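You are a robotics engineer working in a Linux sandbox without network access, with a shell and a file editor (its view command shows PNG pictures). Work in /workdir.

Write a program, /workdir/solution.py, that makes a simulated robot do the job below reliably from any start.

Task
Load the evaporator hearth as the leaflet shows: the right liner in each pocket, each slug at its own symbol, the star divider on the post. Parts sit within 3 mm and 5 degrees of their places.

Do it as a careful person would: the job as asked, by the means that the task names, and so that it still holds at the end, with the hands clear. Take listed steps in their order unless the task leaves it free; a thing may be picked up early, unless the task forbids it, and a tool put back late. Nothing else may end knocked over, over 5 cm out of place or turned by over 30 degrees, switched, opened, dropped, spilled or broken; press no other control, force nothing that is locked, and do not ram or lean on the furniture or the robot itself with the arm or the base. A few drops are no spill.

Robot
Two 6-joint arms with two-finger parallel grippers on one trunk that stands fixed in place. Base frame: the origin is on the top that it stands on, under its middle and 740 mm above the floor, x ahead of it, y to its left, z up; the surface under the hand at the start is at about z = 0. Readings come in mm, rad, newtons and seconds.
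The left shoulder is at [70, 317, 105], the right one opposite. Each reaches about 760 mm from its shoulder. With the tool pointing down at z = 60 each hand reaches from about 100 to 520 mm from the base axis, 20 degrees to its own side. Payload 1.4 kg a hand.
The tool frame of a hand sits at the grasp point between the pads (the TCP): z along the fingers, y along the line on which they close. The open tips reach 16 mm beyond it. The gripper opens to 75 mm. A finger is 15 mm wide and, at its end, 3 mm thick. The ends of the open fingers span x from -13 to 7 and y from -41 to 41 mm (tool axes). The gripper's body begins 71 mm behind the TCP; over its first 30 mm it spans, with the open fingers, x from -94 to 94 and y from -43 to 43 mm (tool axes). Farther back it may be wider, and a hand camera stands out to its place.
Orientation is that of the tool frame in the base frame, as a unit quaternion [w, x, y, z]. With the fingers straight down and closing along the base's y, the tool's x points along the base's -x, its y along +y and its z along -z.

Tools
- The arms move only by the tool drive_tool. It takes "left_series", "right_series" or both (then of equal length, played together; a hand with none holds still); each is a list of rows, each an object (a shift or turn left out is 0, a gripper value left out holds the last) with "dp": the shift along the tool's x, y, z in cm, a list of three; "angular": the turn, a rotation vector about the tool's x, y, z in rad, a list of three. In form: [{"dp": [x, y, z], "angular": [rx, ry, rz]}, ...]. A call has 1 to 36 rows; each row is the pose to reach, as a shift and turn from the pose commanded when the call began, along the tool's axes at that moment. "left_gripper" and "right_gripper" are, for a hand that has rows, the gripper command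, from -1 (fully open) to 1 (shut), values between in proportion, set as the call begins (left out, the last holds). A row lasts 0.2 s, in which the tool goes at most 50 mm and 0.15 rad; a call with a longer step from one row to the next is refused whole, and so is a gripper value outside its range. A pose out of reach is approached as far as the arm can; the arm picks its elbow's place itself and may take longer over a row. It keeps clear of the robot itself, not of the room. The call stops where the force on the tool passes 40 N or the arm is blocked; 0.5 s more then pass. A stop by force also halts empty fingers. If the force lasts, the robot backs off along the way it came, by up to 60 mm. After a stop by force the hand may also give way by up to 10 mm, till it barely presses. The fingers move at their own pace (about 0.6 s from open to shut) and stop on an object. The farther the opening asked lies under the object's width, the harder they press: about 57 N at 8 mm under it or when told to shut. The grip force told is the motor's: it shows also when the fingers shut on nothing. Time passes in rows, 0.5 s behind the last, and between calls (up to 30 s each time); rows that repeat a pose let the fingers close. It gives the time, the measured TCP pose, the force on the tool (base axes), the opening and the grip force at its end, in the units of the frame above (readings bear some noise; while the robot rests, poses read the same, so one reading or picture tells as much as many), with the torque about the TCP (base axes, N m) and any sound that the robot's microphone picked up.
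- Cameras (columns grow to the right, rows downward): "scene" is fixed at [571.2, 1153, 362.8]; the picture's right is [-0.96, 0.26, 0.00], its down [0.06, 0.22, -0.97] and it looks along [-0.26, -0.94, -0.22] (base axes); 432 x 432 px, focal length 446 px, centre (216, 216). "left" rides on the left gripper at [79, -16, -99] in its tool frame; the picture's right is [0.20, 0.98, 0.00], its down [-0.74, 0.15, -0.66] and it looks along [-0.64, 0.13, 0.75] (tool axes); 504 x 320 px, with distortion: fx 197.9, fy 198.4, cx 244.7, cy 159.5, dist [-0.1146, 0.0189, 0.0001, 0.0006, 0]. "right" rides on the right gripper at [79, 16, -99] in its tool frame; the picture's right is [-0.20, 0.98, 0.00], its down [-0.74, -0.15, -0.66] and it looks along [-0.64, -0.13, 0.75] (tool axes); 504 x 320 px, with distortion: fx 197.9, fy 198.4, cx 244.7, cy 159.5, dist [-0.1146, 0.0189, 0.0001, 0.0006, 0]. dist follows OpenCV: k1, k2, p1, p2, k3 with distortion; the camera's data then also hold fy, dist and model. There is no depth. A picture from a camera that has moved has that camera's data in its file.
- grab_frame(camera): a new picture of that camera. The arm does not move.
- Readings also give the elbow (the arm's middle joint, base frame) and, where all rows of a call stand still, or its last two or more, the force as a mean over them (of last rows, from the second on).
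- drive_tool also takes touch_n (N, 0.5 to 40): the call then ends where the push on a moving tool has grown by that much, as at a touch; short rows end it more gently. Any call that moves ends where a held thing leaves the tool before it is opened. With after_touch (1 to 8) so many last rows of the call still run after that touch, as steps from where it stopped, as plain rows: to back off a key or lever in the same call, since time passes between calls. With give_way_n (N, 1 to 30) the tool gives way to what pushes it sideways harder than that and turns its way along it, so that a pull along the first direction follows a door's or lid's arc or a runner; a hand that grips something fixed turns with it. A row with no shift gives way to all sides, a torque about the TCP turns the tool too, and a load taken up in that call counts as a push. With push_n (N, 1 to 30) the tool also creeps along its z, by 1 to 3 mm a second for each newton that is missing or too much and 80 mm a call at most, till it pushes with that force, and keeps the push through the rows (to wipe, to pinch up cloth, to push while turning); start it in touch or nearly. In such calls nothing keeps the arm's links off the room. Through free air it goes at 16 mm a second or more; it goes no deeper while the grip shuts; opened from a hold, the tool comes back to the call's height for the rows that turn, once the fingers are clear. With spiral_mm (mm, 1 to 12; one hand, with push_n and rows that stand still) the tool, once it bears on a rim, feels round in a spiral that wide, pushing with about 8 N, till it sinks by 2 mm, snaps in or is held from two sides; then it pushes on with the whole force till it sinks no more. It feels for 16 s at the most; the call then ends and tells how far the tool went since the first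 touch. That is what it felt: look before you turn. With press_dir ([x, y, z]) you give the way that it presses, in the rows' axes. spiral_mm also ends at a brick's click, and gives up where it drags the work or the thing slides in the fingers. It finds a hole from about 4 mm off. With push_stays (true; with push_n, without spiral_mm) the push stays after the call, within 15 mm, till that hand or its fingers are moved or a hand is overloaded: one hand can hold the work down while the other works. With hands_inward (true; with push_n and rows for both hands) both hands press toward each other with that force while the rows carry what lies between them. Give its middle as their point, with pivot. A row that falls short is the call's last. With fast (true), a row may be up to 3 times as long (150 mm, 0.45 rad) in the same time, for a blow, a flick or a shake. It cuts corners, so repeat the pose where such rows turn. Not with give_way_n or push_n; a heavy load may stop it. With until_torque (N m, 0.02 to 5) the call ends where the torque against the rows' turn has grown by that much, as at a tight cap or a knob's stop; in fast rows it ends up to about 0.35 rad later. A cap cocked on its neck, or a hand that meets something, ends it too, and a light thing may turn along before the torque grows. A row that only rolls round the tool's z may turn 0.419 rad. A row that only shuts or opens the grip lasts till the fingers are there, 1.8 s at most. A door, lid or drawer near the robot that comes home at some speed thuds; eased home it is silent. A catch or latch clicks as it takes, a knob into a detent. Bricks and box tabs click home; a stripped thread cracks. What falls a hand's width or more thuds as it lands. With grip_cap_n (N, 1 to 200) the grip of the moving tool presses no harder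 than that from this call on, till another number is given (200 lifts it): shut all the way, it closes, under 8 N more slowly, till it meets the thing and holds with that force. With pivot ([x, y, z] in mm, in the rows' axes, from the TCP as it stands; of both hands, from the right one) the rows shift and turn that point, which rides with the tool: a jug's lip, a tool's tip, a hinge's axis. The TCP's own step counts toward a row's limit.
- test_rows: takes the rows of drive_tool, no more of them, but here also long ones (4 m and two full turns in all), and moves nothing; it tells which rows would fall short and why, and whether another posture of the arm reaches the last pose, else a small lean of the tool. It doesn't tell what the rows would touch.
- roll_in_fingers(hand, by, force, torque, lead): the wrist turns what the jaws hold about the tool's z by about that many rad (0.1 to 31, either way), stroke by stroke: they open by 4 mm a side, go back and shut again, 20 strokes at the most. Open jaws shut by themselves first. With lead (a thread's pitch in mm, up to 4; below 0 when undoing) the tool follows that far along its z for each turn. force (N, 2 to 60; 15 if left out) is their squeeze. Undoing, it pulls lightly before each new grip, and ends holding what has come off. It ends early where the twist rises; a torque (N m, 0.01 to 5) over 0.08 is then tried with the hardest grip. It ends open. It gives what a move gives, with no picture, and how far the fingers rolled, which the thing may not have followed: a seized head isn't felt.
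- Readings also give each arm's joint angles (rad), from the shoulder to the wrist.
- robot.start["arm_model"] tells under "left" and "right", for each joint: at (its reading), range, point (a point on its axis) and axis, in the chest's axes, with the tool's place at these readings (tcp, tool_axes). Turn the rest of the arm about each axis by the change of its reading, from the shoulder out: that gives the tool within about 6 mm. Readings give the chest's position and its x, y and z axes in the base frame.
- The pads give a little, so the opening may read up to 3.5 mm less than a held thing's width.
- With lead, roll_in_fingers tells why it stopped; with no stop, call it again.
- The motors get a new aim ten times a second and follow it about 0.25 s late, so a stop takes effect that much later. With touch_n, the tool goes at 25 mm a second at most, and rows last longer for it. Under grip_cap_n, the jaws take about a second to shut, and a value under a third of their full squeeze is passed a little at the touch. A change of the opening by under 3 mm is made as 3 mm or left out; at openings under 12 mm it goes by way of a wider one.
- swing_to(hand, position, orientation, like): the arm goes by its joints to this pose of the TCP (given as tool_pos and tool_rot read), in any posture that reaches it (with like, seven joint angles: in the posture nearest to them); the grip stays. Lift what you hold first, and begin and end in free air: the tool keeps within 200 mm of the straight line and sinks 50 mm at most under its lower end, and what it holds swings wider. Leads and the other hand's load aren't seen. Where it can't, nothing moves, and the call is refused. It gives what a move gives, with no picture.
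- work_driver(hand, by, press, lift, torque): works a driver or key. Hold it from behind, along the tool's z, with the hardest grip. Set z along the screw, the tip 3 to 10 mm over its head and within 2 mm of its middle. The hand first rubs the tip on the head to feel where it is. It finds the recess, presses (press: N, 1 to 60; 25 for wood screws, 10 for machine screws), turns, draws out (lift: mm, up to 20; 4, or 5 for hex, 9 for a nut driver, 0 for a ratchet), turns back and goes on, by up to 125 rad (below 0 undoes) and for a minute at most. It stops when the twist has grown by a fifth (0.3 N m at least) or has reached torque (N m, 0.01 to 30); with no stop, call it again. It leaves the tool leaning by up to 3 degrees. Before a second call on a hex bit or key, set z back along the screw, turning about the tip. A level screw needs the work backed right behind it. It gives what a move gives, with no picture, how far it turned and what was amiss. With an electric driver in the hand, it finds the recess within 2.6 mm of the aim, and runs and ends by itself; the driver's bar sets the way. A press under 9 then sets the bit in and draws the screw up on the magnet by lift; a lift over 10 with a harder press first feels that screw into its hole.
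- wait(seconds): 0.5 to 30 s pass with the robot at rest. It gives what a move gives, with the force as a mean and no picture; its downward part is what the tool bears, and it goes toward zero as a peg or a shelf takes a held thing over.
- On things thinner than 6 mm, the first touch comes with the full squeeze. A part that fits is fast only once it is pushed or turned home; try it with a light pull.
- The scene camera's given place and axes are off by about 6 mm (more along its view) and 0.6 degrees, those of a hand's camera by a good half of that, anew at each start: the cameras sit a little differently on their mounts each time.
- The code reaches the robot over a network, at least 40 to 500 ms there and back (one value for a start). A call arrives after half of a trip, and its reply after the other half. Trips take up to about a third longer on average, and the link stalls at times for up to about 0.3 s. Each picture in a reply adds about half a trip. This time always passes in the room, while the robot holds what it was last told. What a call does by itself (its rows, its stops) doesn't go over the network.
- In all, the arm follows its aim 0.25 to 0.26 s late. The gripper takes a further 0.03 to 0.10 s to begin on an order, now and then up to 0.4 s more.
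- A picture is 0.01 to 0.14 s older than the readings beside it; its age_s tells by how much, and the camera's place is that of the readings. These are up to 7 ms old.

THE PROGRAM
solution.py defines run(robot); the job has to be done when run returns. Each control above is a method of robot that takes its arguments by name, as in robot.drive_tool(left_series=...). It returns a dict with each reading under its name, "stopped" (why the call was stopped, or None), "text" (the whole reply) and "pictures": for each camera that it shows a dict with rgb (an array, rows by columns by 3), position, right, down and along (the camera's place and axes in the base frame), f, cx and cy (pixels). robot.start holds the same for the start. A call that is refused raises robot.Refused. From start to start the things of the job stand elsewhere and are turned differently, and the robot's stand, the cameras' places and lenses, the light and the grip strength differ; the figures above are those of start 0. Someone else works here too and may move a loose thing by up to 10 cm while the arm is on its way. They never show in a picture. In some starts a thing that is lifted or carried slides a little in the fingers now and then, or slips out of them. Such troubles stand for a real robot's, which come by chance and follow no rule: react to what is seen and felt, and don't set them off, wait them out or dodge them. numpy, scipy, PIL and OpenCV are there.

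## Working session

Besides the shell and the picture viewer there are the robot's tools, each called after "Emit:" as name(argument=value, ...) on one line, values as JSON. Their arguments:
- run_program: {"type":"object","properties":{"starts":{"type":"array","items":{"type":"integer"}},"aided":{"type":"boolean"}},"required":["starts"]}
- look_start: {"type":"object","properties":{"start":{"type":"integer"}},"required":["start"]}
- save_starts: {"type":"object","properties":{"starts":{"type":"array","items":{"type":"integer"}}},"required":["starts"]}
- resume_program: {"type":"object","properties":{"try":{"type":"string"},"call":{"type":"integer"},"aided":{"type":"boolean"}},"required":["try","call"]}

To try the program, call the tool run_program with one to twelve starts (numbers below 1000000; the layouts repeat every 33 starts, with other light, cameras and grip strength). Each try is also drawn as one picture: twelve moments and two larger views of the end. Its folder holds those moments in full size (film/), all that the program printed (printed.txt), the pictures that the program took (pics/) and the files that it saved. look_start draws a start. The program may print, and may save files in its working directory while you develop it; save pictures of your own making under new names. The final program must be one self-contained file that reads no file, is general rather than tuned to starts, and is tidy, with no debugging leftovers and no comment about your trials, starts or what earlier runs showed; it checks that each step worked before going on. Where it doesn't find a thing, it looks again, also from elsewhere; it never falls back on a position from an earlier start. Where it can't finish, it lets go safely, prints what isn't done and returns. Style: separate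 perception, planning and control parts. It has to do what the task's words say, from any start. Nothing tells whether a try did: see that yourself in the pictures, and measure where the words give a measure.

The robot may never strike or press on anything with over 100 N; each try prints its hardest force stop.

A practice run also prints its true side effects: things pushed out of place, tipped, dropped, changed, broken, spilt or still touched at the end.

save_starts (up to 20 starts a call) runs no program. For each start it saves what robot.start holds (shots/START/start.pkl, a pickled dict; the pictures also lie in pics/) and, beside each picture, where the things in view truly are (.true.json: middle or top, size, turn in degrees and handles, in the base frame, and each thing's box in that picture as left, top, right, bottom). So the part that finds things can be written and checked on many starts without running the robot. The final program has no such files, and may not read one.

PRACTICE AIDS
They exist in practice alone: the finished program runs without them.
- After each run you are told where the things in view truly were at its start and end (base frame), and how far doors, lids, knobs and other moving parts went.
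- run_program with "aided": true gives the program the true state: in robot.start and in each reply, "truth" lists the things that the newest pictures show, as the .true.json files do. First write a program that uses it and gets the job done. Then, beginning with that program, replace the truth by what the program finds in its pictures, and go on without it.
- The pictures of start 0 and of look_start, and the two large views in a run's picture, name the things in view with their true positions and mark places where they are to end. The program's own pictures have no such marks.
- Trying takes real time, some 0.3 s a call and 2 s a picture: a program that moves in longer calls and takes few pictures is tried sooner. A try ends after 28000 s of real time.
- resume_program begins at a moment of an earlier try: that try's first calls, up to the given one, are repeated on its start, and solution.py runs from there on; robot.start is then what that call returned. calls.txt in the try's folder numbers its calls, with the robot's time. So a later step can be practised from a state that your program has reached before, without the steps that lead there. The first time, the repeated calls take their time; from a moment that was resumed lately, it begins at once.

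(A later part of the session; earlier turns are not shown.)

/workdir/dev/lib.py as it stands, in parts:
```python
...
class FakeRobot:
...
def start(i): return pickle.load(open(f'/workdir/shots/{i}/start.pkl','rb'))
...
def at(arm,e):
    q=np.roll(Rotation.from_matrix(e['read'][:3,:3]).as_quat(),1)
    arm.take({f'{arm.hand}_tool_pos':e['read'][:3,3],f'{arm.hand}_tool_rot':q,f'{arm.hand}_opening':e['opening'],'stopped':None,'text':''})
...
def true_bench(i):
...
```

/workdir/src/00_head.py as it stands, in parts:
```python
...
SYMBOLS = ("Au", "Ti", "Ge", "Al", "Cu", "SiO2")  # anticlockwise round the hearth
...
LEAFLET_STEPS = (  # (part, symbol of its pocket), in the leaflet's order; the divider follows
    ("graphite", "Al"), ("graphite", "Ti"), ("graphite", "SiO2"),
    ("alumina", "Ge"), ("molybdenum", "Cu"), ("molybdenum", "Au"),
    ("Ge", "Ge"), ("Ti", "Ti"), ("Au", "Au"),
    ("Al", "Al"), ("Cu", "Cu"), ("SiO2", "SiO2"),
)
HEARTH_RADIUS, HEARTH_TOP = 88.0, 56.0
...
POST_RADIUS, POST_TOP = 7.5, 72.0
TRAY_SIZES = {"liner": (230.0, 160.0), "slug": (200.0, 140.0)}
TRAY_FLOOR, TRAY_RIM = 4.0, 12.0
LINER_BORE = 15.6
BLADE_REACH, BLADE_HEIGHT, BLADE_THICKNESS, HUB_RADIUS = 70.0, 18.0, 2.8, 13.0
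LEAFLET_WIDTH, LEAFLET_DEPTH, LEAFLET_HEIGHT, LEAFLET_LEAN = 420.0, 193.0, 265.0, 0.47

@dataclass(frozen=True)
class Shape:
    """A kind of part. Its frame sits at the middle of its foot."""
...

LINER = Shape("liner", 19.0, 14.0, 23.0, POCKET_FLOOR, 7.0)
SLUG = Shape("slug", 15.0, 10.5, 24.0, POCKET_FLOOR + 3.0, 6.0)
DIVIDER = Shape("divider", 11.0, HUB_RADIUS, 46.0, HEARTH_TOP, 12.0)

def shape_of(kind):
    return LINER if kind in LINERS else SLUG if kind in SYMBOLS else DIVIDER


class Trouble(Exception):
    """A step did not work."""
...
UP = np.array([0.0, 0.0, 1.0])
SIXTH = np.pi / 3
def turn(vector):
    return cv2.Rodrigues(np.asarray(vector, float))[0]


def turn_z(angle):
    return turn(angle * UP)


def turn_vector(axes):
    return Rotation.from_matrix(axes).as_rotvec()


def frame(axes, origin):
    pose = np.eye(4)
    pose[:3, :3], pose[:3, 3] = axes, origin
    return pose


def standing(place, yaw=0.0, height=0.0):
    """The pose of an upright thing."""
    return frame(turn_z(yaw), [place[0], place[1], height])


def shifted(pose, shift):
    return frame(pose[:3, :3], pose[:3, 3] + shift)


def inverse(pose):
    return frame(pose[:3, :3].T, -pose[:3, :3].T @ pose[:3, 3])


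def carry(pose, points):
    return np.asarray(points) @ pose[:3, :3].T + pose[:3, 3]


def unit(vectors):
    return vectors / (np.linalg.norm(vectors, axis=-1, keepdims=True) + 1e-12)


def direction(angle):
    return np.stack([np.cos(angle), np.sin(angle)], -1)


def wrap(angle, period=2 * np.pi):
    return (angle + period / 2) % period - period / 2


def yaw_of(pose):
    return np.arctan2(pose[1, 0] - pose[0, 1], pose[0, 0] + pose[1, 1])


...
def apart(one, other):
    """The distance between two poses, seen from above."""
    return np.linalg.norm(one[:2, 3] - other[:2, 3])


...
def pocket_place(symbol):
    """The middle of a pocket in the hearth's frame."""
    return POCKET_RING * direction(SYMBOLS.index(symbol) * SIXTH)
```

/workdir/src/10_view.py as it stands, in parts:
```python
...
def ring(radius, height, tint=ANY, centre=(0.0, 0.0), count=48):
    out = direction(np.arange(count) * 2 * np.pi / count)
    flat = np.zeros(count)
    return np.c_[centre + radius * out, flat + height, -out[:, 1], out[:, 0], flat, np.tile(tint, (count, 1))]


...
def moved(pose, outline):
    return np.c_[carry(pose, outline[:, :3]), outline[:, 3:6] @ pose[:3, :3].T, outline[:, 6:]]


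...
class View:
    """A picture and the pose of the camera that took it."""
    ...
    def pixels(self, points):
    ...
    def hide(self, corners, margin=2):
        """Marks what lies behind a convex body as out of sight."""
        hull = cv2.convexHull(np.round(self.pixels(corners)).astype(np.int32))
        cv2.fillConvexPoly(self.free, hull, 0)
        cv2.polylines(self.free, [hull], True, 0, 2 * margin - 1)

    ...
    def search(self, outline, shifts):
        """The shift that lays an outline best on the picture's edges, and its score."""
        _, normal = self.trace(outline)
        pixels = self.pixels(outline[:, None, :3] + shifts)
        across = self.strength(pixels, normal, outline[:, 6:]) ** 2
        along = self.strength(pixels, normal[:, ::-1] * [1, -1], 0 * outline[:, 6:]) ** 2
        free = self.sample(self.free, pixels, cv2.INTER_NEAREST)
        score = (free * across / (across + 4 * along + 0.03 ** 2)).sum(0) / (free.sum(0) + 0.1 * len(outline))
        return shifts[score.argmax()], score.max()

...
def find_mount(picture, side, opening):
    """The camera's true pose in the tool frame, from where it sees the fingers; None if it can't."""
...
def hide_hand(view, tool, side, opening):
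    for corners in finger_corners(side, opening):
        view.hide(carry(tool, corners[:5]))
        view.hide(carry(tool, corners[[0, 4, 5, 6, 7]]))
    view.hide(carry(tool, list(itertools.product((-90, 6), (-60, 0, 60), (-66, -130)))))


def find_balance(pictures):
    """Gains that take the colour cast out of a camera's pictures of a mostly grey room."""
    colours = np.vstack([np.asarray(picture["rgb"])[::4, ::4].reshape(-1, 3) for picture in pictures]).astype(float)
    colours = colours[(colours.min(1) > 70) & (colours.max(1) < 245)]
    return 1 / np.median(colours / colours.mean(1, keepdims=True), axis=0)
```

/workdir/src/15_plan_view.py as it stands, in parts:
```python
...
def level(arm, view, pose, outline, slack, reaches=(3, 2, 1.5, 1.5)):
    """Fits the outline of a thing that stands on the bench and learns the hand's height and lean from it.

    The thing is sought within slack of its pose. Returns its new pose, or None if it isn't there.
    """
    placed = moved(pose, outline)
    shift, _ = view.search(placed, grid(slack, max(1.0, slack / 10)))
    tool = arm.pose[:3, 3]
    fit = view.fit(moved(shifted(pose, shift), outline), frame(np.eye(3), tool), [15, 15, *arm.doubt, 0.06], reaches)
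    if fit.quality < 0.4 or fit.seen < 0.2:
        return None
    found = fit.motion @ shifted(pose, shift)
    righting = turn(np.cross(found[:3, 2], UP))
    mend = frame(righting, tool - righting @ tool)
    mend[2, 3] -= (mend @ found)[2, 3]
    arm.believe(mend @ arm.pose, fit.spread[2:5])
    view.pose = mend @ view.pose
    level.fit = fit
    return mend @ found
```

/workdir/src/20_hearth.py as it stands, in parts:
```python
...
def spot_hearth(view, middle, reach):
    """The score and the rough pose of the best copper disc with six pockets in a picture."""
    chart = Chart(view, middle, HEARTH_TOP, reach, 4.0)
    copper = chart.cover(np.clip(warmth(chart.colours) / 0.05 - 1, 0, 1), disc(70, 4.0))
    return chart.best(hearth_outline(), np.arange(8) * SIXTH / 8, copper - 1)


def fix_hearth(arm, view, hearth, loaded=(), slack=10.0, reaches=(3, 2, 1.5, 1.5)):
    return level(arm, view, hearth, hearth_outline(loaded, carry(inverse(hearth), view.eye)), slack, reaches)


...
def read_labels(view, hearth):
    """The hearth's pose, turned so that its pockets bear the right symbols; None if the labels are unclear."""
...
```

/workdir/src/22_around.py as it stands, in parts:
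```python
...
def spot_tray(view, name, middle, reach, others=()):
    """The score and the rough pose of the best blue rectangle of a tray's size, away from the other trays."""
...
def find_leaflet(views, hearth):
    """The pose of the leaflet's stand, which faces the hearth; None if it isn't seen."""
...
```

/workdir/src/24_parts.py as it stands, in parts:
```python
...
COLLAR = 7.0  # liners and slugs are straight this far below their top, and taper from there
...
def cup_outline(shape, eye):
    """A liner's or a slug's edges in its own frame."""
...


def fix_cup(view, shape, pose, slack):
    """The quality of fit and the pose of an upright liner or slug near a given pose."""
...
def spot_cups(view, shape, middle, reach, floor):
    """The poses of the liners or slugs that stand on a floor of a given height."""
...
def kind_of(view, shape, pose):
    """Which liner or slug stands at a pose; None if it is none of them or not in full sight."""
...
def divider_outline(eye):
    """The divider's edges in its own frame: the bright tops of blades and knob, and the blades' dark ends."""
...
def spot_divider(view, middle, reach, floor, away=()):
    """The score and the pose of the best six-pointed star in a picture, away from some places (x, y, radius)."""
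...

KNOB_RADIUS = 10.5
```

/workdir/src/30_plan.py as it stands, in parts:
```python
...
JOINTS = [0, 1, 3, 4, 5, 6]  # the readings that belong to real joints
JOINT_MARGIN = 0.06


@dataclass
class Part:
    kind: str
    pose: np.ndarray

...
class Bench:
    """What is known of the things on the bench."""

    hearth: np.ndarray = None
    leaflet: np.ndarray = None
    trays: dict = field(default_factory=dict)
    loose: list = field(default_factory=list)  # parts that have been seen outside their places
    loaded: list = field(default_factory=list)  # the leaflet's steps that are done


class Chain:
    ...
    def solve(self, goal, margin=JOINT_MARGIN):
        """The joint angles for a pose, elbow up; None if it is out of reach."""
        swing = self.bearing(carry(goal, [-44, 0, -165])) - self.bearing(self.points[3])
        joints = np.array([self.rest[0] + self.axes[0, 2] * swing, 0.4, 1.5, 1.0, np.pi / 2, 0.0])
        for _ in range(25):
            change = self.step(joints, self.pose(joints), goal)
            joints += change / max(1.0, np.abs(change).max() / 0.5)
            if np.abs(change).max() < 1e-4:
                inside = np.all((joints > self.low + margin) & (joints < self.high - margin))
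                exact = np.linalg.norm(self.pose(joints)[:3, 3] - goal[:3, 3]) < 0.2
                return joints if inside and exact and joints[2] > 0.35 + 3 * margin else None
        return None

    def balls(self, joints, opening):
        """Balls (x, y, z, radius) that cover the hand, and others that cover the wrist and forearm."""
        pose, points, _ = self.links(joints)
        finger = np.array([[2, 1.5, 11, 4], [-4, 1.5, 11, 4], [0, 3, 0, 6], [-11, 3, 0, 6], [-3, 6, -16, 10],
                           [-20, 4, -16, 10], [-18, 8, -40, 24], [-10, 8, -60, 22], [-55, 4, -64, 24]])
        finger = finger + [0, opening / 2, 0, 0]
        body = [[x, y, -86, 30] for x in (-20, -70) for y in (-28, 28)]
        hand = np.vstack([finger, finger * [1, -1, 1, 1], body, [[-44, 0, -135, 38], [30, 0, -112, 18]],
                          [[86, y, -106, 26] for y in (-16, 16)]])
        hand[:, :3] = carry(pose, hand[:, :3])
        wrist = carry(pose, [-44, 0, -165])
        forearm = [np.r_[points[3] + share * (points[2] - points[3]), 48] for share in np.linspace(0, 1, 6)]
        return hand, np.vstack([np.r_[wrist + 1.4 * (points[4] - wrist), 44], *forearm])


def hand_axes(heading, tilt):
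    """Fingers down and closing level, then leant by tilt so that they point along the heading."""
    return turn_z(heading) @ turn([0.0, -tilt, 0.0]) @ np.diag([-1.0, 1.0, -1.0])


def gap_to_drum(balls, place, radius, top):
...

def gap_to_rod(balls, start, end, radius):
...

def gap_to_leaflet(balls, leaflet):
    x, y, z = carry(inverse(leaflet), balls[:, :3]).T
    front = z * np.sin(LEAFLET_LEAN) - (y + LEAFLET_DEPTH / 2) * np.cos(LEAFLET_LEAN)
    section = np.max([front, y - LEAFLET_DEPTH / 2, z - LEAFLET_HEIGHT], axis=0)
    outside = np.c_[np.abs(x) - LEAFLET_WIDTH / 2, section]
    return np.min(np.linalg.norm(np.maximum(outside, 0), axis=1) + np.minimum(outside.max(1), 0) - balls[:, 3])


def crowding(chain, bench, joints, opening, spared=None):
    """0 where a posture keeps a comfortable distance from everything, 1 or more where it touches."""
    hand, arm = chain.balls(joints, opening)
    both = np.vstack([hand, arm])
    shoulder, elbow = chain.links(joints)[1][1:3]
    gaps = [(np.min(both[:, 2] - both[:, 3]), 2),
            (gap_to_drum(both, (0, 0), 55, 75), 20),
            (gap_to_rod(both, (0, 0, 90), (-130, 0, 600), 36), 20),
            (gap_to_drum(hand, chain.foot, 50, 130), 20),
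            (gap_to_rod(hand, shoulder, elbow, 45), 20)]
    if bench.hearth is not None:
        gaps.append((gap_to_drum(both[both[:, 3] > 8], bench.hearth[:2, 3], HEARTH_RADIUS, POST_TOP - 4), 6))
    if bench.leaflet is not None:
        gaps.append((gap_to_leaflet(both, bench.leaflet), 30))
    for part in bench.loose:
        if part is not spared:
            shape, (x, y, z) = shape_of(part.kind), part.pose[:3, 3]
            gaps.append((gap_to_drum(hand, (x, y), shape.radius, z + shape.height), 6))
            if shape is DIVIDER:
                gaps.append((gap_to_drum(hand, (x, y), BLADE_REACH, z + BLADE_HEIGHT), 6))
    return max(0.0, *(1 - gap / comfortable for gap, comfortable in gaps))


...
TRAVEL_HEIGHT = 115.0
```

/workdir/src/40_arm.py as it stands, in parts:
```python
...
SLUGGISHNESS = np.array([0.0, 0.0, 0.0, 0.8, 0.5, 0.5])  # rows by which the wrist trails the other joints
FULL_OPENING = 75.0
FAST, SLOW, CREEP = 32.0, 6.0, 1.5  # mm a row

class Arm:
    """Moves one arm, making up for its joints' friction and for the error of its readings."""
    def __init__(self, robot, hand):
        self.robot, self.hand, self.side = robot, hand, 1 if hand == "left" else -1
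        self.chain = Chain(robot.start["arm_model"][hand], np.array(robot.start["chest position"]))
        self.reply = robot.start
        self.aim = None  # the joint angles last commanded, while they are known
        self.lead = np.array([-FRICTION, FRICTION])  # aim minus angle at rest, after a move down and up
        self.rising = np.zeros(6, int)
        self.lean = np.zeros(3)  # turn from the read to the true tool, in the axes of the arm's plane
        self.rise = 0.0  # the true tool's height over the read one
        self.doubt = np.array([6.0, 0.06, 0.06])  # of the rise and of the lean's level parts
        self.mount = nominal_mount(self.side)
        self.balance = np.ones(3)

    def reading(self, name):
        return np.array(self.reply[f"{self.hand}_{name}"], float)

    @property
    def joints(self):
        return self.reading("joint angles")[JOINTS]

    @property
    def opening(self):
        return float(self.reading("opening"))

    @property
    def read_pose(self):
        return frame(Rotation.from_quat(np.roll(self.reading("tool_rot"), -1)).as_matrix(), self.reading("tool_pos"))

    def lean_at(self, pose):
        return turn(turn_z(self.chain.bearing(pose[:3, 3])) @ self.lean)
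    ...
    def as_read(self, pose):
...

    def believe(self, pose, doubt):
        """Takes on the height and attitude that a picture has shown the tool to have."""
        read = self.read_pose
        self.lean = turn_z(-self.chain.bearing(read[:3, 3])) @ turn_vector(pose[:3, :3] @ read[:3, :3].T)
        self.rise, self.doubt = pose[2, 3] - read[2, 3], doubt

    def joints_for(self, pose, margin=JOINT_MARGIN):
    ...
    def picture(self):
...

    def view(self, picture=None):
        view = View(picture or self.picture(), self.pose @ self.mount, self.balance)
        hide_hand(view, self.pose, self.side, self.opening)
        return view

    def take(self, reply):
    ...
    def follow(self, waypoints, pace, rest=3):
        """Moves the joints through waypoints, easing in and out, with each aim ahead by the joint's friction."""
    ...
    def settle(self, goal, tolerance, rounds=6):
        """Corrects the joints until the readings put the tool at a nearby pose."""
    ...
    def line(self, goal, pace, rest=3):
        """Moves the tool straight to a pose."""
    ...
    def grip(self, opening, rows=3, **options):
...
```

```bash
cd /workdir && python3 - <<'EOF'
import re
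def edit(path,*pairs):
    s=open(path).read()
    for a,b in pairs:
        assert a in s,(path,a)
        s=s.replace(a,b)
    open(path,'w').write(s)
open('dev/ed.py','w').write('''def edit(path,*pairs):
    s=open(path).read()
    for a,b in pairs:
        assert s.count(a)==1,(path,s.count(a),a)
        s=s.replace(a,b)
    open(path,'w').write(s)
def between(path,a,b,new):
    s=open(path).read(); i=s.index(a); j=s.index(b,i+1) if b else len(s)
    open(path,'w').write(s[:i]+new+s[j:])
''')
edit('src/00_head.py',("BLADE_REACH, BLADE_HEIGHT, BLADE_THICKNESS, HUB_RADIUS = 70.0, 18.0, 2.8, 13.0","BLADE_REACH, BLADE_HEIGHT, BLADE_THICKNESS = 70.0, 17.5, 2.8\nHUB_RADIUS, KNOB_RADIUS = 13.0, 10.0"),
 ("POCKET_FLOOR, 7.0)","POCKET_FLOOR, 8.0)"),("POCKET_FLOOR + 3.0, 6.0)","POCKET_FLOOR + 3.0, 7.0)"),("HEARTH_TOP, 12.0)","HEARTH_TOP, 13.0)"))
edit('src/24_parts.py',("KNOB_RADIUS = 10.5\n",'''def part_outline(shape, pose, eye):
    eye = carry(inverse(pose), eye)
    return moved(pose, divider_outline(eye) if shape is DIVIDER else cup_outline(shape, eye))


def fix_held(view, shape, tool, pose):
    """The pose of a part between the fingers, where it may have slid or swung; None if it isn't there."""
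    shift, _ = view.search(part_outline(shape, pose, view.eye), np.arange(-8, 3)[:, None] * UP)
    pose = shifted(pose, shift)
    pivot = frame(tool[:3, :3], carry(pose, [0, 0, shape.height - shape.bite / 2]))
    for reaches in ((4, 3, 2), (2, 1.5, 1.5)):
        fit = view.fit(part_outline(shape, pose, view.eye), pivot, [0.5, 0.3, 0.5, 0.004, 0.02, 0.02], reaches)
        pose = fit.motion @ pose
    fix_held.fit = fit
    return pose if fit.quality > 0.3 else None


def hide_part(view, shape, pose):
    body = np.vstack([ring(shape.foot, 0.0), ring(shape.radius, shape.height - COLLAR), ring(shape.radius, shape.height)])
    view.hide(carry(pose, body[:, :3]), 3)
    if shape is DIVIDER:
        blade = list(itertools.product((0, BLADE_REACH), (-1.5, 1.5), (0, BLADE_HEIGHT)))
        for index in range(6):
            view.hide(carry(pose @ standing((0, 0), index * SIXTH), blade), 3)


'''))
edit('src/10_view.py',("        return shifts[score.argmax()], score.max()","        best = np.argmax(score - 0.002 * np.linalg.norm(shifts, axis=1))\n        return shifts[best], score[best]"))
s=open('src/30_plan.py').read()
s=s[:s.index("def crowding(")]+'''def crowding(arm, bench, joints, opening, spared=None):
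    """0 where a posture keeps a comfortable distance from everything, 1 or more where it touches."""
    hand, forearm, upper_arm = arm.chain.balls(joints, opening)
    bare = np.vstack([hand, forearm])
    load = np.zeros((0, 4))
    if arm.load and arm.load.kind == "divider":
        tips = moved(arm.chain.pose(joints) @ arm.load.pose, ring(BLADE_REACH - 8, 9.0, count=12))
        load = np.c_[tips[:, :3], np.full(12, 10.0)]
    whole = np.vstack([bare, load])
    gaps = [(np.min(bare[:, 2] - bare[:, 3]), 2),
            (gap_to_drum(whole, (0, 0), 55, 75), 20),
            (gap_to_rod(whole, (0, 0, 90), (-130, 0, 600), 36), 20),
            (gap_between(np.vstack([hand, load]), upper_arm), 20),
            (gap_between(whole, bench.idle_arm), 30)]
    if bench.hearth is not None:
        gaps.append((gap_to_drum(bare[bare[:, 3] > 8], bench.hearth[:2, 3], HEARTH_RADIUS, POST_TOP - 4), 6))
    if bench.leaflet is not None:
        gaps.append((gap_to_leaflet(whole, bench.leaflet), 45))
    for part in bench.loose:
        if part is not spared:
            shape, (x, y, z) = shape_of(part.kind), part.pose[:3, 3]
            gaps.append((gap_to_drum(hand, (x, y), shape.radius, z + shape.height), 6))
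            if shape is DIVIDER:
                gaps.append((gap_to_drum(hand, (x, y), BLADE_REACH, z + BLADE_HEIGHT), 6))
    return max(0.0, *(1 - gap / comfortable for gap, comfortable in gaps))


def cheapest(options, extra):
    """Of options (cost, value), the value whose cost and extra cost are least together, and that sum."""
    best = (None, np.inf)
    for cost, value in sorted(options, key=lambda option: option[0]):
        if cost >= best[1]:
            break
        best = min(best, (value, cost + extra(value)), key=lambda option: option[1])
    return best


def strain(arm, bench, poses, opening, spared=None):
    """The cost of passing some poses: infinite if one is out of reach or nearly touches something."""
    worst = 0.0
    for pose in poses:
        joints = arm.joints_for(pose)
        worst = np.inf if joints is None else max(worst, crowding(arm, bench, joints, opening, spared))
        if worst > 0.7:
            return np.inf
    return 2 * worst


def plan_view(arm, bench, target, distance, aside=0.0):
    """A free pose from which the camera looks down on a point, clear of the fingers; None if there is none."""
    in_tool = arm.mount[:3, 3] + distance * unit(np.array([-0.33, 0.05, 0.94]))
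    options = []
    for tilt, roll in itertools.product(np.arange(0.0, 0.9, 0.1), np.arange(-1.5, 1.6, 0.3)):
        axes = hand_axes(arm.chain.bearing(target) + roll, tilt)
        pose = frame(axes, target - axes @ in_tool)
        options.append((tilt + 0.6 * abs(roll - aside), shifted(pose, max(0.0, TRAVEL_HEIGHT - pose[2, 3]) * UP)))
    return cheapest(options, lambda pose: strain(arm, bench, [pose], FULL_OPENING))[0]


def roll_of(arm, pose):
    """How far the hand is turned out of the arm's plane."""
    return wrap(np.arctan2(-pose[0, 1], pose[1, 1]) - arm.chain.bearing(pose[:3, 3]))


def plan_release(arm, bench, shape, held, place):
    """How far to turn a held part about its axis so that the hand sets it down most easily, and at what cost."""
    def tool(yaw):
        return place @ standing((0, 0), yaw) @ inverse(held)

    count = 6 if shape is DIVIDER else 24
    options = [(0.3 * abs(roll_of(arm, tool(yaw))), yaw) for yaw in np.arange(count) * 2 * np.pi / count]
    return cheapest(options, lambda yaw: strain(arm, bench, [tool(yaw), shifted(tool(yaw), HOVER * UP)], 2 * shape.radius + 8))


def plan_grasp(arm, bench, part, place):
    """The tool's pose in the part's frame that serves best both to pick it and to set it down; None if none does."""
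    shape = shape_of(part.kind)
    options = []
    for tilt, roll in itertools.product(np.arange(-0.2, 1.0, 0.05), np.arange(-1.8, 1.9, 0.3)):
        axes = hand_axes(arm.chain.bearing(part.pose[:3, 3]) + roll, tilt)
        pose = frame(axes, carry(part.pose, [0, 0, shape.height - shape.bite]) - axes @ GRIP_POINT)
        options.append((1.5 * abs(tilt - 0.1) + 0.3 * abs(roll), pose))

    def extra(pose):
        cost = strain(arm, bench, [shifted(pose, HOVER * UP), pose], 2 * shape.radius + GAPE, part)
        return cost if cost == np.inf else cost + plan_release(arm, bench, shape, inverse(pose) @ part.pose, place)[1]

    pose, _ = cheapest(options, extra)
    return None if pose is None else inverse(part.pose) @ pose


def plan_path(arm, bench, goal):
    """Joint angles that lead up, round the arm's foot and down to a pose; None if there is no free way."""
    def polar(pose):
        return np.array([np.linalg.norm(pose[:2, 3] - arm.chain.foot), pose[2, 3], arm.chain.bearing(pose[:3, 3]),
                         roll_of(arm, pose), np.arctan2(-pose[2, 0], -pose[2, 2])])

    def joints_at(radius, height, bearing, roll, tilt):
        for give in np.arange(0.0, 0.5, 0.07):
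            axes = turn_z(bearing) @ turn([0, -give, 0]) @ hand_axes(roll, tilt)
            joints = arm.joints_for(frame(axes, [*(arm.chain.foot + radius * direction(bearing)), height]), 0.02)
            if joints is not None:
                return joints
        return None

    ends = np.array([polar(arm.pose), polar(goal)])
    ends[:, 1] = np.maximum(ends[:, 1], TRAVEL_HEIGHT + (20 if arm.load and arm.load.kind == "divider" else 0))
    count = 3 + int(apart(arm.pose, goal) / 45 + abs(ends[1, 3] - ends[0, 3]) / 0.4)
    last = arm.joints_for(goal, 0.0)
    best = (None, 0.85)
    for bulge in ((0, 0), (60, 0), (-60, 0), (0, 50), (120, 0), (-120, 0), (60, 60), (-100, 60)):
        stations = np.linspace(*ends, count)
        stations[:, :2] += np.outer(np.sin(np.linspace(0, np.pi, count)), bulge)
        path = [joints_at(*station) for station in stations] + [last]
        if all(joints is not None for joints in path):
            crowd = max(crowding(arm, bench, joints, arm.opening) for joints in path[1:-1])
            if crowd < best[1] - 0.05:
                best = (path, crowd)
            if crowd < 0.2:
                break
    return best[0]


'''
s=s.replace("JOINT_MARGIN = 0.06\n","JOINT_MARGIN = 0.06\nFULL_OPENING = 75.0\nGAPE = 20.0  # how much wider than a part the fingers open to take it\nGRIP_POINT = np.array([0.0, 0.0, 15.0])  # the middle of the fingertips\nHOVER = 42.0  # height over a grasp or a release at which the first close look is taken\nTRAVEL_HEIGHT = 120.0\n")
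s=s.replace("@dataclass\nclass Part:","@dataclass(eq=False)\nclass Part:")
s=s.replace("steps that are done\n","steps that are done\n    idle_arm: np.ndarray = None  # balls that cover the parked arm\n")
s=s.replace('"""Balls (x, y, z, radius) that cover the hand, and others that cover the wrist and forearm."""','"""Three sets of balls (x, y, z, radius): they cover the hand, the forearm and the upper arm with its foot."""')
s=s.replace("        return hand, np.vstack([np.r_[wrist + 1.4 * (points[4] - wrist), 44], *forearm])","""        upper_arm = [np.r_[points[1] + share * (points[2] - points[1]), 46] for share in np.linspace(0, 1, 9)]
        return (hand, np.vstack([np.r_[wrist + 1.4 * (points[4] - wrist), 44], *forearm]),
                np.vstack([[[*self.foot, z, 50] for z in (20, 55, 90)], upper_arm]))""")
s=s.replace("def gap_to_leaflet(","""def gap_between(balls, others):
    return np.min(np.linalg.norm(balls[:, None, :3] - others[:, :3], axis=2) - balls[:, 3:] - others[:, 3])


def gap_to_leaflet(""")
s=s.replace("        swing = self.bearing(carry(goal, [-44, 0, -165])) - self.bearing(self.points[3])\n","""        wrist = carry(goal, [-44, 0, -165])
        if np.linalg.norm(wrist[:2] - self.foot) > 600:
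            return None
        swing = self.bearing(wrist) - self.bearing(self.points[3])
""")
open('src/30_plan.py','w').write(s)
edit('src/40_arm.py',("FULL_OPENING = 75.0\n",""),("        self.balance = np.ones(3)\n","        self.balance = np.ones(3)\n        self.load = None  # the part in the fingers, with its pose in the tool frame\n"))
EOF
cat > src/50_job.py <<'EOF'
# ======================================================================================
# Control: the job
# ======================================================================================

GRIP_FORCE = 30.0
STEEPEST_DIVIDER_GRIP = 0.37


def over_foot(arm, bearing, radius, height, tilt):
    return frame(hand_axes(bearing, tilt), [*(arm.chain.foot + radius * direction(bearing)), height])


class Job:
    def __init__(self, robot):
        self.left, self.right = Arm(robot, "left"), Arm(robot, "right")
        self.bench = Bench()

    # ---- moving

    def travel(self, arm, goal):
        path = plan_path(arm, self.bench, goal)
        if path is None:
            raise Trouble(f"the {arm.hand} arm has no free way")
        arm.follow(path, FAST)

    def park(self, arm):
        """Draws an arm in and swings it to its own side."""
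        poses = [over_foot(arm, arm.chain.bearing(arm.pose[:3, 3]), 200, 200, 0.5), over_foot(arm, 1.5 * arm.side, 250, 200, 0.5)]
        arm.follow([arm.joints_for(pose) for pose in poses], FAST, 0)
        self.bench.idle_arm = np.vstack(arm.chain.balls(arm.joints, FULL_OPENING))

    def look_at(self, arm, target, distance, aside=0.0):
        pose = plan_view(arm, self.bench, target, distance, aside)
        if pose is None:
            raise Trouble(f"the {arm.hand} camera can't be brought over {np.round(target[:2])}")
        self.travel(arm, pose)
        return arm.view()

    # ---- looking

    def survey(self):
        arm, bench = self.left, self.bench
        shots = []
        arm.follow([arm.joints_for(over_foot(arm, arm.chain.bearing(arm.pose[:3, 3]), 185, 220, 0.36))], FAST, 0)
        for bearing in (0.8, 0.2, -0.4, -1.05):
            arm.follow([arm.joints_for(over_foot(arm, bearing, 185, 220, 0.36))], FAST)
            shots.append((arm.picture(), arm.read_pose))
        arm.calibrate([picture for picture, _ in shots])
        middle = arm.chain.foot + (250, -100)
        (score, hearth), shot = max(((spot_hearth(arm.view(*shot), middle, 420), shot) for shot in shots), key=lambda found: found[0][0])
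        bench.hearth = fix_hearth(arm, arm.view(*shot), hearth, (), 10.0, COARSE_TO_FINE)
        if bench.hearth is None:
            raise Trouble("the hearth isn't in sight")
        views = [arm.view(*shot) for shot in shots]
        bench.leaflet = find_leaflet(views, bench.hearth)
        for name in TRAY_SIZES:
            score, tray = max((spot_tray(view, name, middle, 460, bench.trays.values()) for view in views), key=lambda found: found[0])
            bench.trays[name] = tray
        away = [(*bench.hearth[:2, 3], 150), (0, 0, 120), (*self.right.chain.foot, 120)]
        away += [(*tray[:2, 3], 110) for tray in bench.trays.values()]
        for view in views:
            hide_leaflet(view, bench.leaflet)
        score, pose = max((spot_divider(view, middle, 560, 0.0, away) for view in views), key=lambda found: found[0])
        bench.loose.append(Part("divider", pose))
        view = self.look_at(arm, carry(bench.hearth, HEARTH_TOP * UP), 230)
        hearth = fix_hearth(arm, view, bench.hearth, (), 25.0, COARSE_TO_FINE)
        bench.hearth = read_labels(view, hearth)

    def fix_tray(self, arm, view, name, slack):
        bench = self.bench
        drums = [(*bench.hearth[:2, 3], HEARTH_RADIUS + 10, HEARTH_TOP)]
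        drums += [(*part.pose[:2, 3], shape_of(part.kind).radius + 2, 28.0) for part in bench.loose]
        tray = fix_tray(arm, view, name, bench.trays[name], drums, slack, COARSE_TO_FINE[1:] if slack > 10 else COARSE_TO_FINE[3:])
        if tray is None:
            raise Trouble(f"the {name} tray isn't where it was")
        for part in bench.loose:
            if apart(part.pose, tray) < 130:
                part.pose = tray @ inverse(bench.trays[name]) @ part.pose
        bench.trays[name] = tray

    def take_stock(self, arm, shape, aside):
        bench = self.bench
        arm.grip(FULL_OPENING, 1)
        view = self.look_at(arm, carry(bench.trays[shape.name], 20 * UP), 270, aside)
        self.fix_tray(arm, view, shape.name, 30.0)
        bench.loose = [part for part in bench.loose if shape_of(part.kind) is not shape]
        for pose in spot_cups(view, shape, bench.trays[shape.name][:2, 3], 140, TRAY_FLOOR):
            kind = kind_of(view, shape, pose)
            if kind and apart(pose, bench.hearth) > HEARTH_RADIUS + 20:
                bench.loose.append(Part(kind, pose))
        print("stock:", [part.kind for part in bench.loose])

    def find(self, arm, kind):
        for aside in (0.0, 0.6, -0.6, None):
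            parts = [part for part in self.bench.loose if part.kind == kind]
            if parts:
                return min(parts, key=lambda part: np.linalg.norm(part.pose[:2, 3] - arm.chain.foot))
            if aside is not None:
                self.take_stock(arm, shape_of(kind), aside)
        raise Trouble(f"no {kind} is in sight")

    def locate(self, arm, part, slack):
        """Takes a close look at a part and updates its pose."""
        view, shape = arm.view(), shape_of(part.kind)
        if shape is DIVIDER:
            floor = part.pose[2, 3]
            pose = spot_divider(view, part.pose[:2, 3], 200, floor)[1] if slack > 10 else part.pose
            pose = pose @ standing((0, 0), SIXTH * np.round(yaw_of(inverse(pose) @ part.pose) / SIXTH))
            outline = moved(standing((0, 0), 0.0, floor), divider_outline(carry(inverse(pose), view.eye)))
            pose = level(arm, view, shifted(pose, -floor * UP), outline, 5.0, COARSE_TO_FINE[2:])
            if pose is None:
                raise Trouble("the divider isn't where it was")
            part.pose = shifted(pose, floor * UP)
            return
        self.fix_tray(arm, view, shape.name, slack)
        quality, pose = fix_cup(view, shape, part.pose, min(slack, 8.0))
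        if quality < 0.45 or kind_of(view, shape, pose) not in (part.kind, None):
            self.bench.loose.remove(part)
            raise Trouble(f"the {part.kind} {shape.name} isn't where it was {quality:.2f} {kind_of(view, shape, pose)}")
        part.pose = pose

    def seat_of(self, kind, target):
        """The pose that a part is to have in a pocket, on the post or in a tray."""
        if target in self.bench.trays:
            return shifted(self.bench.trays[target], TRAY_FLOOR * UP)
        return self.bench.hearth @ standing(pocket_place(target) if target in SYMBOLS else (0, 0), SIXTH / 2, shape_of(kind).seat)

    def locate_target(self, arm, target, slack):
        """Takes a close look at the held part and at the place where it is to go."""
        view, bench = arm.view(), self.bench
        if arm.load:
            shape = shape_of(arm.load.kind)
            pose = fix_held(view, shape, arm.pose, arm.pose @ arm.load.pose)
            if pose is None:
                raise Trouble(f"the {arm.load.kind} isn't seen in the fingers")
            arm.load.pose = inverse(arm.pose) @ pose
            hide_part(view, shape, pose)
        if target in bench.trays:
            self.fix_tray(arm, view, target, slack)
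            return view
        hearth = fix_hearth(arm, view, bench.hearth, bench.loaded, slack, COARSE_TO_FINE[1:] if slack > 10 else COARSE_TO_FINE[3:])
        if hearth is None:
            raise Trouble("the hearth isn't where it was")
        bench.hearth = hearth
        return view

    # ---- handling

    def pick(self, arm, part, grasp):
        shape = shape_of(part.kind)
        arm.grip(2 * shape.radius + GAPE, 1)
        self.travel(arm, shifted(part.pose @ grasp, HOVER * UP))
        self.locate(arm, part, 20.0)
        if apart(arm.pose, part.pose @ grasp) > 25:
            raise Trouble(f"the {part.kind} stands elsewhere than thought")
        arm.line(shifted(part.pose @ grasp, (shape.bite + 9) * UP), SLOW)
        self.locate(arm, part, 5.0)
        arm.settle(shifted(part.pose @ grasp, (shape.bite + 9) * UP), 3.0)
        arm.line(part.pose @ grasp, SLOW, 1)
        arm.settle(part.pose @ grasp, 1.3)
        arm.grip(0.0, 6, grip_cap_n=GRIP_FORCE)
        if abs(arm.opening - 2 * shape.radius + 1) > 4:
            raise Trouble(f"the fingers closed to {arm.opening:.0f} mm on the {part.kind}")
        self.locate(arm, part, 5.0)
        self.bench.loose.remove(part)
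        arm.load = Part(part.kind, inverse(arm.pose) @ part.pose)
        arm.line(shifted(arm.pose, 30 * UP), 2 * SLOW, 0)

    def place(self, arm, target):
        kind, shape = arm.load.kind, shape_of(arm.load.kind)
        yaw, _ = plan_release(arm, self.bench, shape, arm.load.pose, self.seat_of(kind, target))

        def goal(height):
            return self.seat_of(kind, target) @ standing((0, 0), yaw, height) @ inverse(arm.load.pose)

        mouth = {LINER: HEARTH_TOP, SLUG: LINER.seat + LINER.height, DIVIDER: POST_TOP}[shape]
        self.travel(arm, goal(HOVER))
        self.locate_target(arm, target, 20.0)
        above = mouth - shape.seat + 5
        arm.line(goal(above), SLOW)
        for _ in range(3):
            self.locate_target(arm, target, 5.0)
            if apart(arm.pose, goal(above)) < (0.7 if shape is DIVIDER else 2.5):
                break
            arm.settle(goal(above), 0.7)
        tips = carry(goal(0.0), [[7, 0, 16], [-8, 0, 16]])[:, 2].min()
        drop = max(1.0, mouth + 1.0 - tips) if shape is not DIVIDER else 1.0
        arm.line(goal(drop), CREEP if shape is DIVIDER else 2 * CREEP)
        self.locate_target(arm, target, 5.0)
        print("release", kind, (inverse(self.seat_of(kind, target)) @ arm.pose @ arm.load.pose)[:3, 3].round(1), round(drop, 1))
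        arm.grip(2 * shape.radius + 7, 3)
        arm.load = None
        arm.line(shifted(arm.pose, 30 * UP), SLOW)

    def run(self):
        for arm in (self.left, self.right):
            arm.swing(arm.joints)
        self.park(self.right)
        self.survey()
        arm = self.left
        for kind, symbol in (*LEAFLET_STEPS, ("divider", "post")):
            for _ in range(2):
                part = self.find(arm, kind)
                try:
                    self.pick(arm, part, plan_grasp(arm, self.bench, part, self.seat_of(kind, symbol)))
                    break
                except Trouble as trouble:
                    print(trouble)
            self.place(arm, symbol)
            self.bench.loaded.append((kind, symbol))
            self.locate_target(arm, symbol, 5.0)


def run(robot):
    Job(robot).run()
EOF
python3 - <<'EOF'
exec(open('/workdir/dev/ed.py').read())
edit('/workdir/src/40_arm.py',
('''    @property
    def pose(self):
        """Where the tool is believed to be."""
        read = self.read_pose
        return frame(self.lean_at(read) @ read[:3, :3], read[:3, 3] + self.rise * UP)
''','''    def as_true(self, read):
        return frame(self.lean_at(read) @ read[:3, :3], read[:3, 3] + self.rise * UP)

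    @property
    def pose(self):
        """Where the tool is believed to be."""
        return self.as_true(self.read_pose)
'''),
('''    def believe(self, pose, doubt):
        """Takes on the height and attitude that a picture has shown the tool to have."""
        read = self.read_pose
''','''    def believe(self, thought, pose, doubt):
        """Takes on the height and attitude that a picture has shown the tool to have, not those thought."""
        read = self.as_read(thought)
'''),
('''    def view(self, picture=None):
        view = View(picture or self.picture(), self.pose @ self.mount, self.balance)
        hide_hand(view, self.pose, self.side, self.opening)
        return view
''','''    def view(self, picture=None, read=None):
        """A new picture, or an earlier one with the pose read then, with the hand masked out."""
        tool = self.pose if read is None else self.as_true(read)
        view = View(picture or self.picture(), tool @ self.mount, self.balance)
        hide_hand(view, tool, self.side, self.opening)
        return view

    def calibrate(self, pictures):
        """Learns the camera's place and colour cast from pictures taken with open fingers."""
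        mounts = [find_mount(picture, self.side, FULL_OPENING) for picture in pictures]
        mounts = [mount for mount in mounts if mount is not None]
        if not mounts:
            raise Trouble(f"the {self.hand} camera doesn't show its fingers")
        self.mount = min(mounts, key=lambda mount: np.abs(np.array(mounts) - mount).sum())
        self.balance = find_balance(pictures)
'''))
edit('/workdir/src/15_plan_view.py',("    tool = arm.pose[:3, 3]\n","    thought = view.pose @ inverse(arm.mount)\n    tool = thought[:3, 3]\n"),("arm.believe(mend @ arm.pose,","arm.believe(thought, mend @ thought,"))
s=open('/workdir/src/22_around.py').read()
s+='''def hide_leaflet(view, leaflet):
    if leaflet is not None:
        section = [(-LEAFLET_DEPTH / 2 - 15, 0), (LEAFLET_DEPTH / 2, 0), (25, LEAFLET_HEIGHT + 20)]
        view.hide(carry(leaflet, [(side * (LEAFLET_WIDTH / 2 + 10), y, z) for side in np.linspace(-1, 1, 9) for y, z in section]))


'''
open('/workdir/src/22_around.py','w').write(s)
EOF
cat > dev/trace.py <<'EOF'


# ---- dev tracing
import pickle as _pk, time as _tm, traceback as _tb
_run = run
def run(robot):
    np.set_printoptions(precision=1, suppress=True, linewidth=220)
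    out = open('out.txt', 'w'); LOG = []; G = globals(); cur = {}
    def P(*a): print(*a, file=out, flush=True)
    G['P'] = P
    def flush():
        if 'im' in cur: cv2.imwrite(f"v{cur['n']:03d}.jpg", cur.pop('im')[:480], [1, 88])
    _view = Arm.view
    def view(self, picture=None, read=None):
        if picture is not None: return _view(self, picture, read)
        flush(); r = self.robot.grab_frame(camera=self.hand); p = r['pictures'][self.hand]; v = _view(self, p)
        tag = '/'.join(f.name for f in _tb.extract_stack()[-3:-1]); b = cur['job'].bench
        LOG.append(dict(tag=tag, hand=self.hand, pic=p, read=self.read_pose, opening=self.opening, truth=r.get('truth'), lean=self.lean, rise=self.rise, doubt=self.doubt,
                        mount=self.mount, balance=self.balance, load=self.load and (self.load.kind, self.load.pose), hearth=b.hearth, leaflet=b.leaflet, trays=dict(b.trays),
                        loose=[(q.kind, q.pose) for q in b.loose], loaded=list(b.loaded)))
        cur.update(v=v, n=len(LOG) - 1, im=cv2.resize(np.ascontiguousarray(np.asarray(p['rgb'])[..., ::-1]), None, fx=2, fy=2, interpolation=cv2.INTER_CUBIC))
        cv2.putText(cur['im'], f"{cur['n']} {tag}", (150, 20), 0, .6, (0, 255, 255), 1, cv2.LINE_AA)
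        P(f"v{cur['n']} t{self.reply['time']:.0f} {tag}", self.pose[:3, 3], f"tilt {np.degrees(np.arctan2(-self.pose[2,0],-self.pose[2,2])):.0f} roll {np.degrees(roll_of(self,self.pose)):.0f} open {self.opening:.1f} F", self.reading('force'))
        return v
    Arm.view = view
    _fit = View.fit
    def fit(self, outline, *a, **k):
        f = _fit(self, outline, *a, **k); cur['fit'] = f
        if self is cur.get('v') and 'im' in cur and f.quality > .3 and (len(a) < 3 or a[2][-1] < 2):
            for p in (self.pixels(moved(f.motion, outline)[:, :3]) + .5) * 2 - .5: cv2.circle(cur['im'], tuple(np.round(np.clip(p, -9999, 9999) * 16).astype(int).tolist()), 8, (0, 255, 0), -1, cv2.LINE_AA, 4)
        return f
    View.fit = fit
    def wrap_(name, show):
        f = G[name]
        def g(*a, **k):
            t = _tm.process_time(); r = f(*a, **k); s = show(r, *a); t = _tm.process_time() - t
            if s or t > 2: P('   ', name, s, f'[{t:.1f}s]' if t > 1 else '')
            return r
        G[name] = g
    def d6(m): return np.r_[m[:3, 3], np.degrees(turn_vector(m[:3, :3]))]
    wrap_('level', lambda r, arm, v, p, *a: f"q{cur['fit'].quality:.2f} s{cur['fit'].seen:.2f} " + ('None' if r is None else f"d{r[:2,3]-p[:2,3]} lean{np.degrees(arm.lean[:2])} rise {arm.rise:.1f}"))
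    wrap_('fix_held', lambda r, v, sh, tool, p, *a: f"q{cur['fit'].quality:.2f} " + ('None' if r is None else f"top{carry(inverse(tool)@r,sh.height*UP)} was{carry(inverse(tool)@p,sh.height*UP)} rot{np.degrees(tool[:3,:3].T@turn_vector(r[:3,:3]@p[:3,:3].T))}"))
    wrap_('plan_grasp', lambda r, *a: '' if r is not None else 'None'); wrap_('plan_path', lambda r, *a: '' if r is not None else 'None')
    _take = Arm.take
    def take(self, reply):
        if reply['stopped'] or 'short' in reply['text'] or reply.get('sound'): P('   !!', reply['time'], reply['stopped'], [l for l in reply['text'].splitlines() if not l.startswith(('left_', 'right_', 'chest', 'time'))])
        _take(self, reply)
    Arm.take = take
    _init = Job.__init__
    def init(self, robot): _init(self, robot); cur['job'] = self
    Job.__init__ = init
    _ti = Trouble.__init__
    def ti(self, *a): _ti(self, *a); P('   TROUBLE', *a)
    Trouble.__init__ = ti
    try: _run(robot)
    except Exception: _tb.print_exc(limit=-3); P(_tb.format_exc())
    flush(); _pk.dump(dict(start=dict(robot.start), log=LOG), open('log.pkl', 'wb'))
EOF
cat src/*.py dev/trace.py > solution.py
cat > /tmp/t.py <<'EOF'
exec(open('/workdir/dev/lib.py').read())
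for i in (0,6,19,25,26,27,30):
    J=Job(FakeRobot(start(i))); L,R=J.left,J.right; b=J.bench=true_bench(i); b.idle_arm=np.vstack(R.chain.balls(R.joints_for(over_foot(R,-1.5,250,200,.5)),75))
    s=f'{i} '; t0=time.time()
    for kind,sym in (*LEAFLET_STEPS,('divider','post')):
        ps=[p for p in b.loose if p.kind==kind]
        if not ps: continue
        p=J.find(L,kind); g=plan_grasp(L,b,p,J.seat_of(kind,sym)); b.loose.remove(p)
        if g is None: s+=f'{kind[:3]} NONE; '; continue
        t=p.pose@g; y,c=plan_release(L,b,shape_of(kind),inverse(g),J.seat_of(kind,sym))
        at(L,dict(read=shifted(t,30*UP),opening=38)); path=plan_path(L,b,J.seat_of(kind,sym)@standing((0,0),y,HOVER)@g)
        s+=f"{kind[:3]} {np.degrees(np.arctan2(-t[2,0],-t[2,2])):.0f}/{np.degrees(roll_of(L,t)):.0f}{'' if path else ' NOPATH'}; "
    print(s,round(time.time()-t0,1))
print(L.joints_for(over_foot(L,0,185,220,.36)))
EOF
python3 /tmp/t.py
```

```text
0 gra 6/0; gra 29/0; gra 29/0; alu 6/0; mol 14/0; mol 14/0; Ge 3/0; Ti -0/0; Au 6/0; Al 6/35; Cu 6/52; SiO 6/0; div 26/0;  5.4
6 gra 6/0; gra 6/0; gra 6/0; alu 6/-52; mol 6/0; mol 6/0; Ge 6/0; Ti 6/35; Au 6/0; Al 3/17; Cu 6/0; SiO 6/0; div 29/0;  6.2
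19 gra 6/0; gra 6/0; gra 6/0; alu 6/0; mol 6/0; mol -0/0; Ge 6/0; Ti 6/0; Au 6/0; Al 6/17; Cu -0/0; SiO 6/0; div 23/17;  45.8
25 gra 6/0; gra 14/0; gra 23/0; alu 6/0; mol 6/0; mol 9/0; Ge 6/52; Ti 6/52; Au 6/0; Al 6/0; Cu 6/-52; SiO 6/0; div 14/0;  5.4
26 gra 6/0; gra 6/0; gra 11/0; alu 6/0; mol 6/0; mol 6/0; Ge 6/0; Ti 6/0; Au 6/0; Al 6/0; Cu 6/0; SiO 6/0; div 52/17;  1.8
27 gra 6/0; gra 32/0; gra 34/0; alu 6/0; mol 17/0; mol 20/0; Ge 6/-69; Ti 6/35; Au 6/0; Al 6/0; Cu 6/35; SiO 6/0; div 9/0;  6.3
30 gra 9/0; gra 32/0; gra 34/0; alu 6/0; mol 17/0; mol 20/0; Ge 6/0; Ti 6/0; Au 6/0; Al 6/0; Cu 6/0; SiO 6/0; div 26/0;  7.1
[ 0.   -0.41  1.75  1.43  1.57  0.  ]
```

Emit:
run_program(starts=[3], aided=true)

```text
start 3: the program ran to its end; ended at 388 s after 227 calls; force stops 0; side effects: none; picture: runs/011_start3/film.png
truly, at the start (base frame, mm): molybdenum liner middle [474.0, 395.0, 16.0], turned -123.0 degrees; gold slug middle [208.0, -33.0, 16.0], turned -105.0 degrees; graphite liner middle [454.0, 492.0, 16.0], turned -123.0 degrees; titanium slug middle [201.0, 54.0, 16.0], turned -141.0 degrees; alumina liner middle [377.0, 375.0, 16.0], turned -123.0 degrees; germanium slug middle [288.0, 61.0, 16.0], turned -123.0 degrees; graphite liner middle [435.0, 336.0, 16.0], turned -123.0 degrees; aluminium slug middle [161.0, 7.0, 16.0], turned -132.0 degrees; molybdenum liner middle [415.0, 433.0, 16.0], turned -123.0 degrees; copper slug middle [241.0, 101.0, 16.0], turned -150.0 degrees; graphite liner middle [512.0, 453.0, 16.0], turned -123.0 degrees; silica slug middle [248.0, 14.0, 16.0], turned -114.0 degrees; star divider middle [296.0, -181.0, 23.0], turned 65.0 degrees; liner tray middle [444.0, 414.0, 6.0], turned -123.0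 degrees; slug tray middle [224.0, 34.0, 6.0], turned -130.0 degrees; leaflet middle [598.0, 27.0, 133.0], turned -122.0 degrees
truly, at the end (base frame, mm): molybdenum liner middle [331.0, 235.0, 53.0], turned 162.0 degrees; gold slug middle [332.0, 235.0, 57.0], turned -50.0 degrees; graphite liner middle [317.0, 185.0, 53.0], turned -166.0 degrees; titanium slug middle [317.0, 185.0, 57.0], turned -96.0 degrees; alumina liner middle [354.0, 148.0, 53.0], turned -154.0 degrees; germanium slug middle [354.0, 148.0, 57.0], turned -112.0 degrees; graphite liner middle [405.0, 161.0, 53.0], turned -156.0 degrees; aluminium slug middle [161.0, 7.0, 16.0], turned -132.0 degrees; molybdenum liner middle [419.0, 211.0, 59.0], turned -151.0 degrees; copper slug middle [241.0, 101.0, 16.0], turned -150.0 degrees; graphite liner middle [381.0, 248.0, 53.0], turned -157.0 degrees; silica slug middle [248.0, 14.0, 16.0], turned -114.0 degrees; star divider middle [296.0, -181.0, 23.0], turned 65.0 degrees; glove box middle [-60.0, -647.0, 35.0], turned -131.0 degrees; liner tray middle [444.0, 414.0, 6.0], turned -123.0 degrees; slug tray middle [224.0, 34.0, 6.0], turned -130.0 degrees
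stock: ['divider', 'graphite', 'graphite', 'graphite', 'molybdenum', 'molybdenum']
release graphite [ 1.1 -0.7  6. ] 4.2
release graphite [0.7 0.1 3.4] 3.3
release graphite [ 0.9 -1.   7.4] 4.4
stock: ['divider', 'molybdenum', 'molybdenum']
stock: ['divider', 'alumina', 'molybdenum', 'molybdenum']
release alumina [ 0.3 -0.6  5.5] 2.1
release molybdenum [-3.4  0.6 14.3] 3.2
release molybdenum [-2.5 -1.1 18.2] 8.3
stock: ['divider', 'Cu', 'Au', 'Al', 'Ge', 'SiO2', 'Ti']
release Ge [ 0.2 -0.8  6.3] 7.0
release Ti [5.6 0.1 2.3] 5.1
release Au [ 2.4 -0.3  8.2] 8.5
Traceback (most recent call last):
  File "solution.py", line 1123, in line
    self.follow(waypoints, pace, rest)
    ~~~~~~~~~~~^^^^^^^^^^^^^^^^^^^^^^^
  File "solution.py", line 1100, in follow
    self.send(aims + aims[-1:] * rest)
    ~~~~~~~~~^^^^^^^^^^^^^^^^^^^^^^^^^
  File "solution.py", line 1078, in send
    raise Trouble(f"the {self.hand} arm was stopped: {reply['stopped']}")
<run_path>.Trouble: the left arm was stopped: stopped in row 5 (left hand): the held thing left the tool; the commanded pose is now the measured one
```

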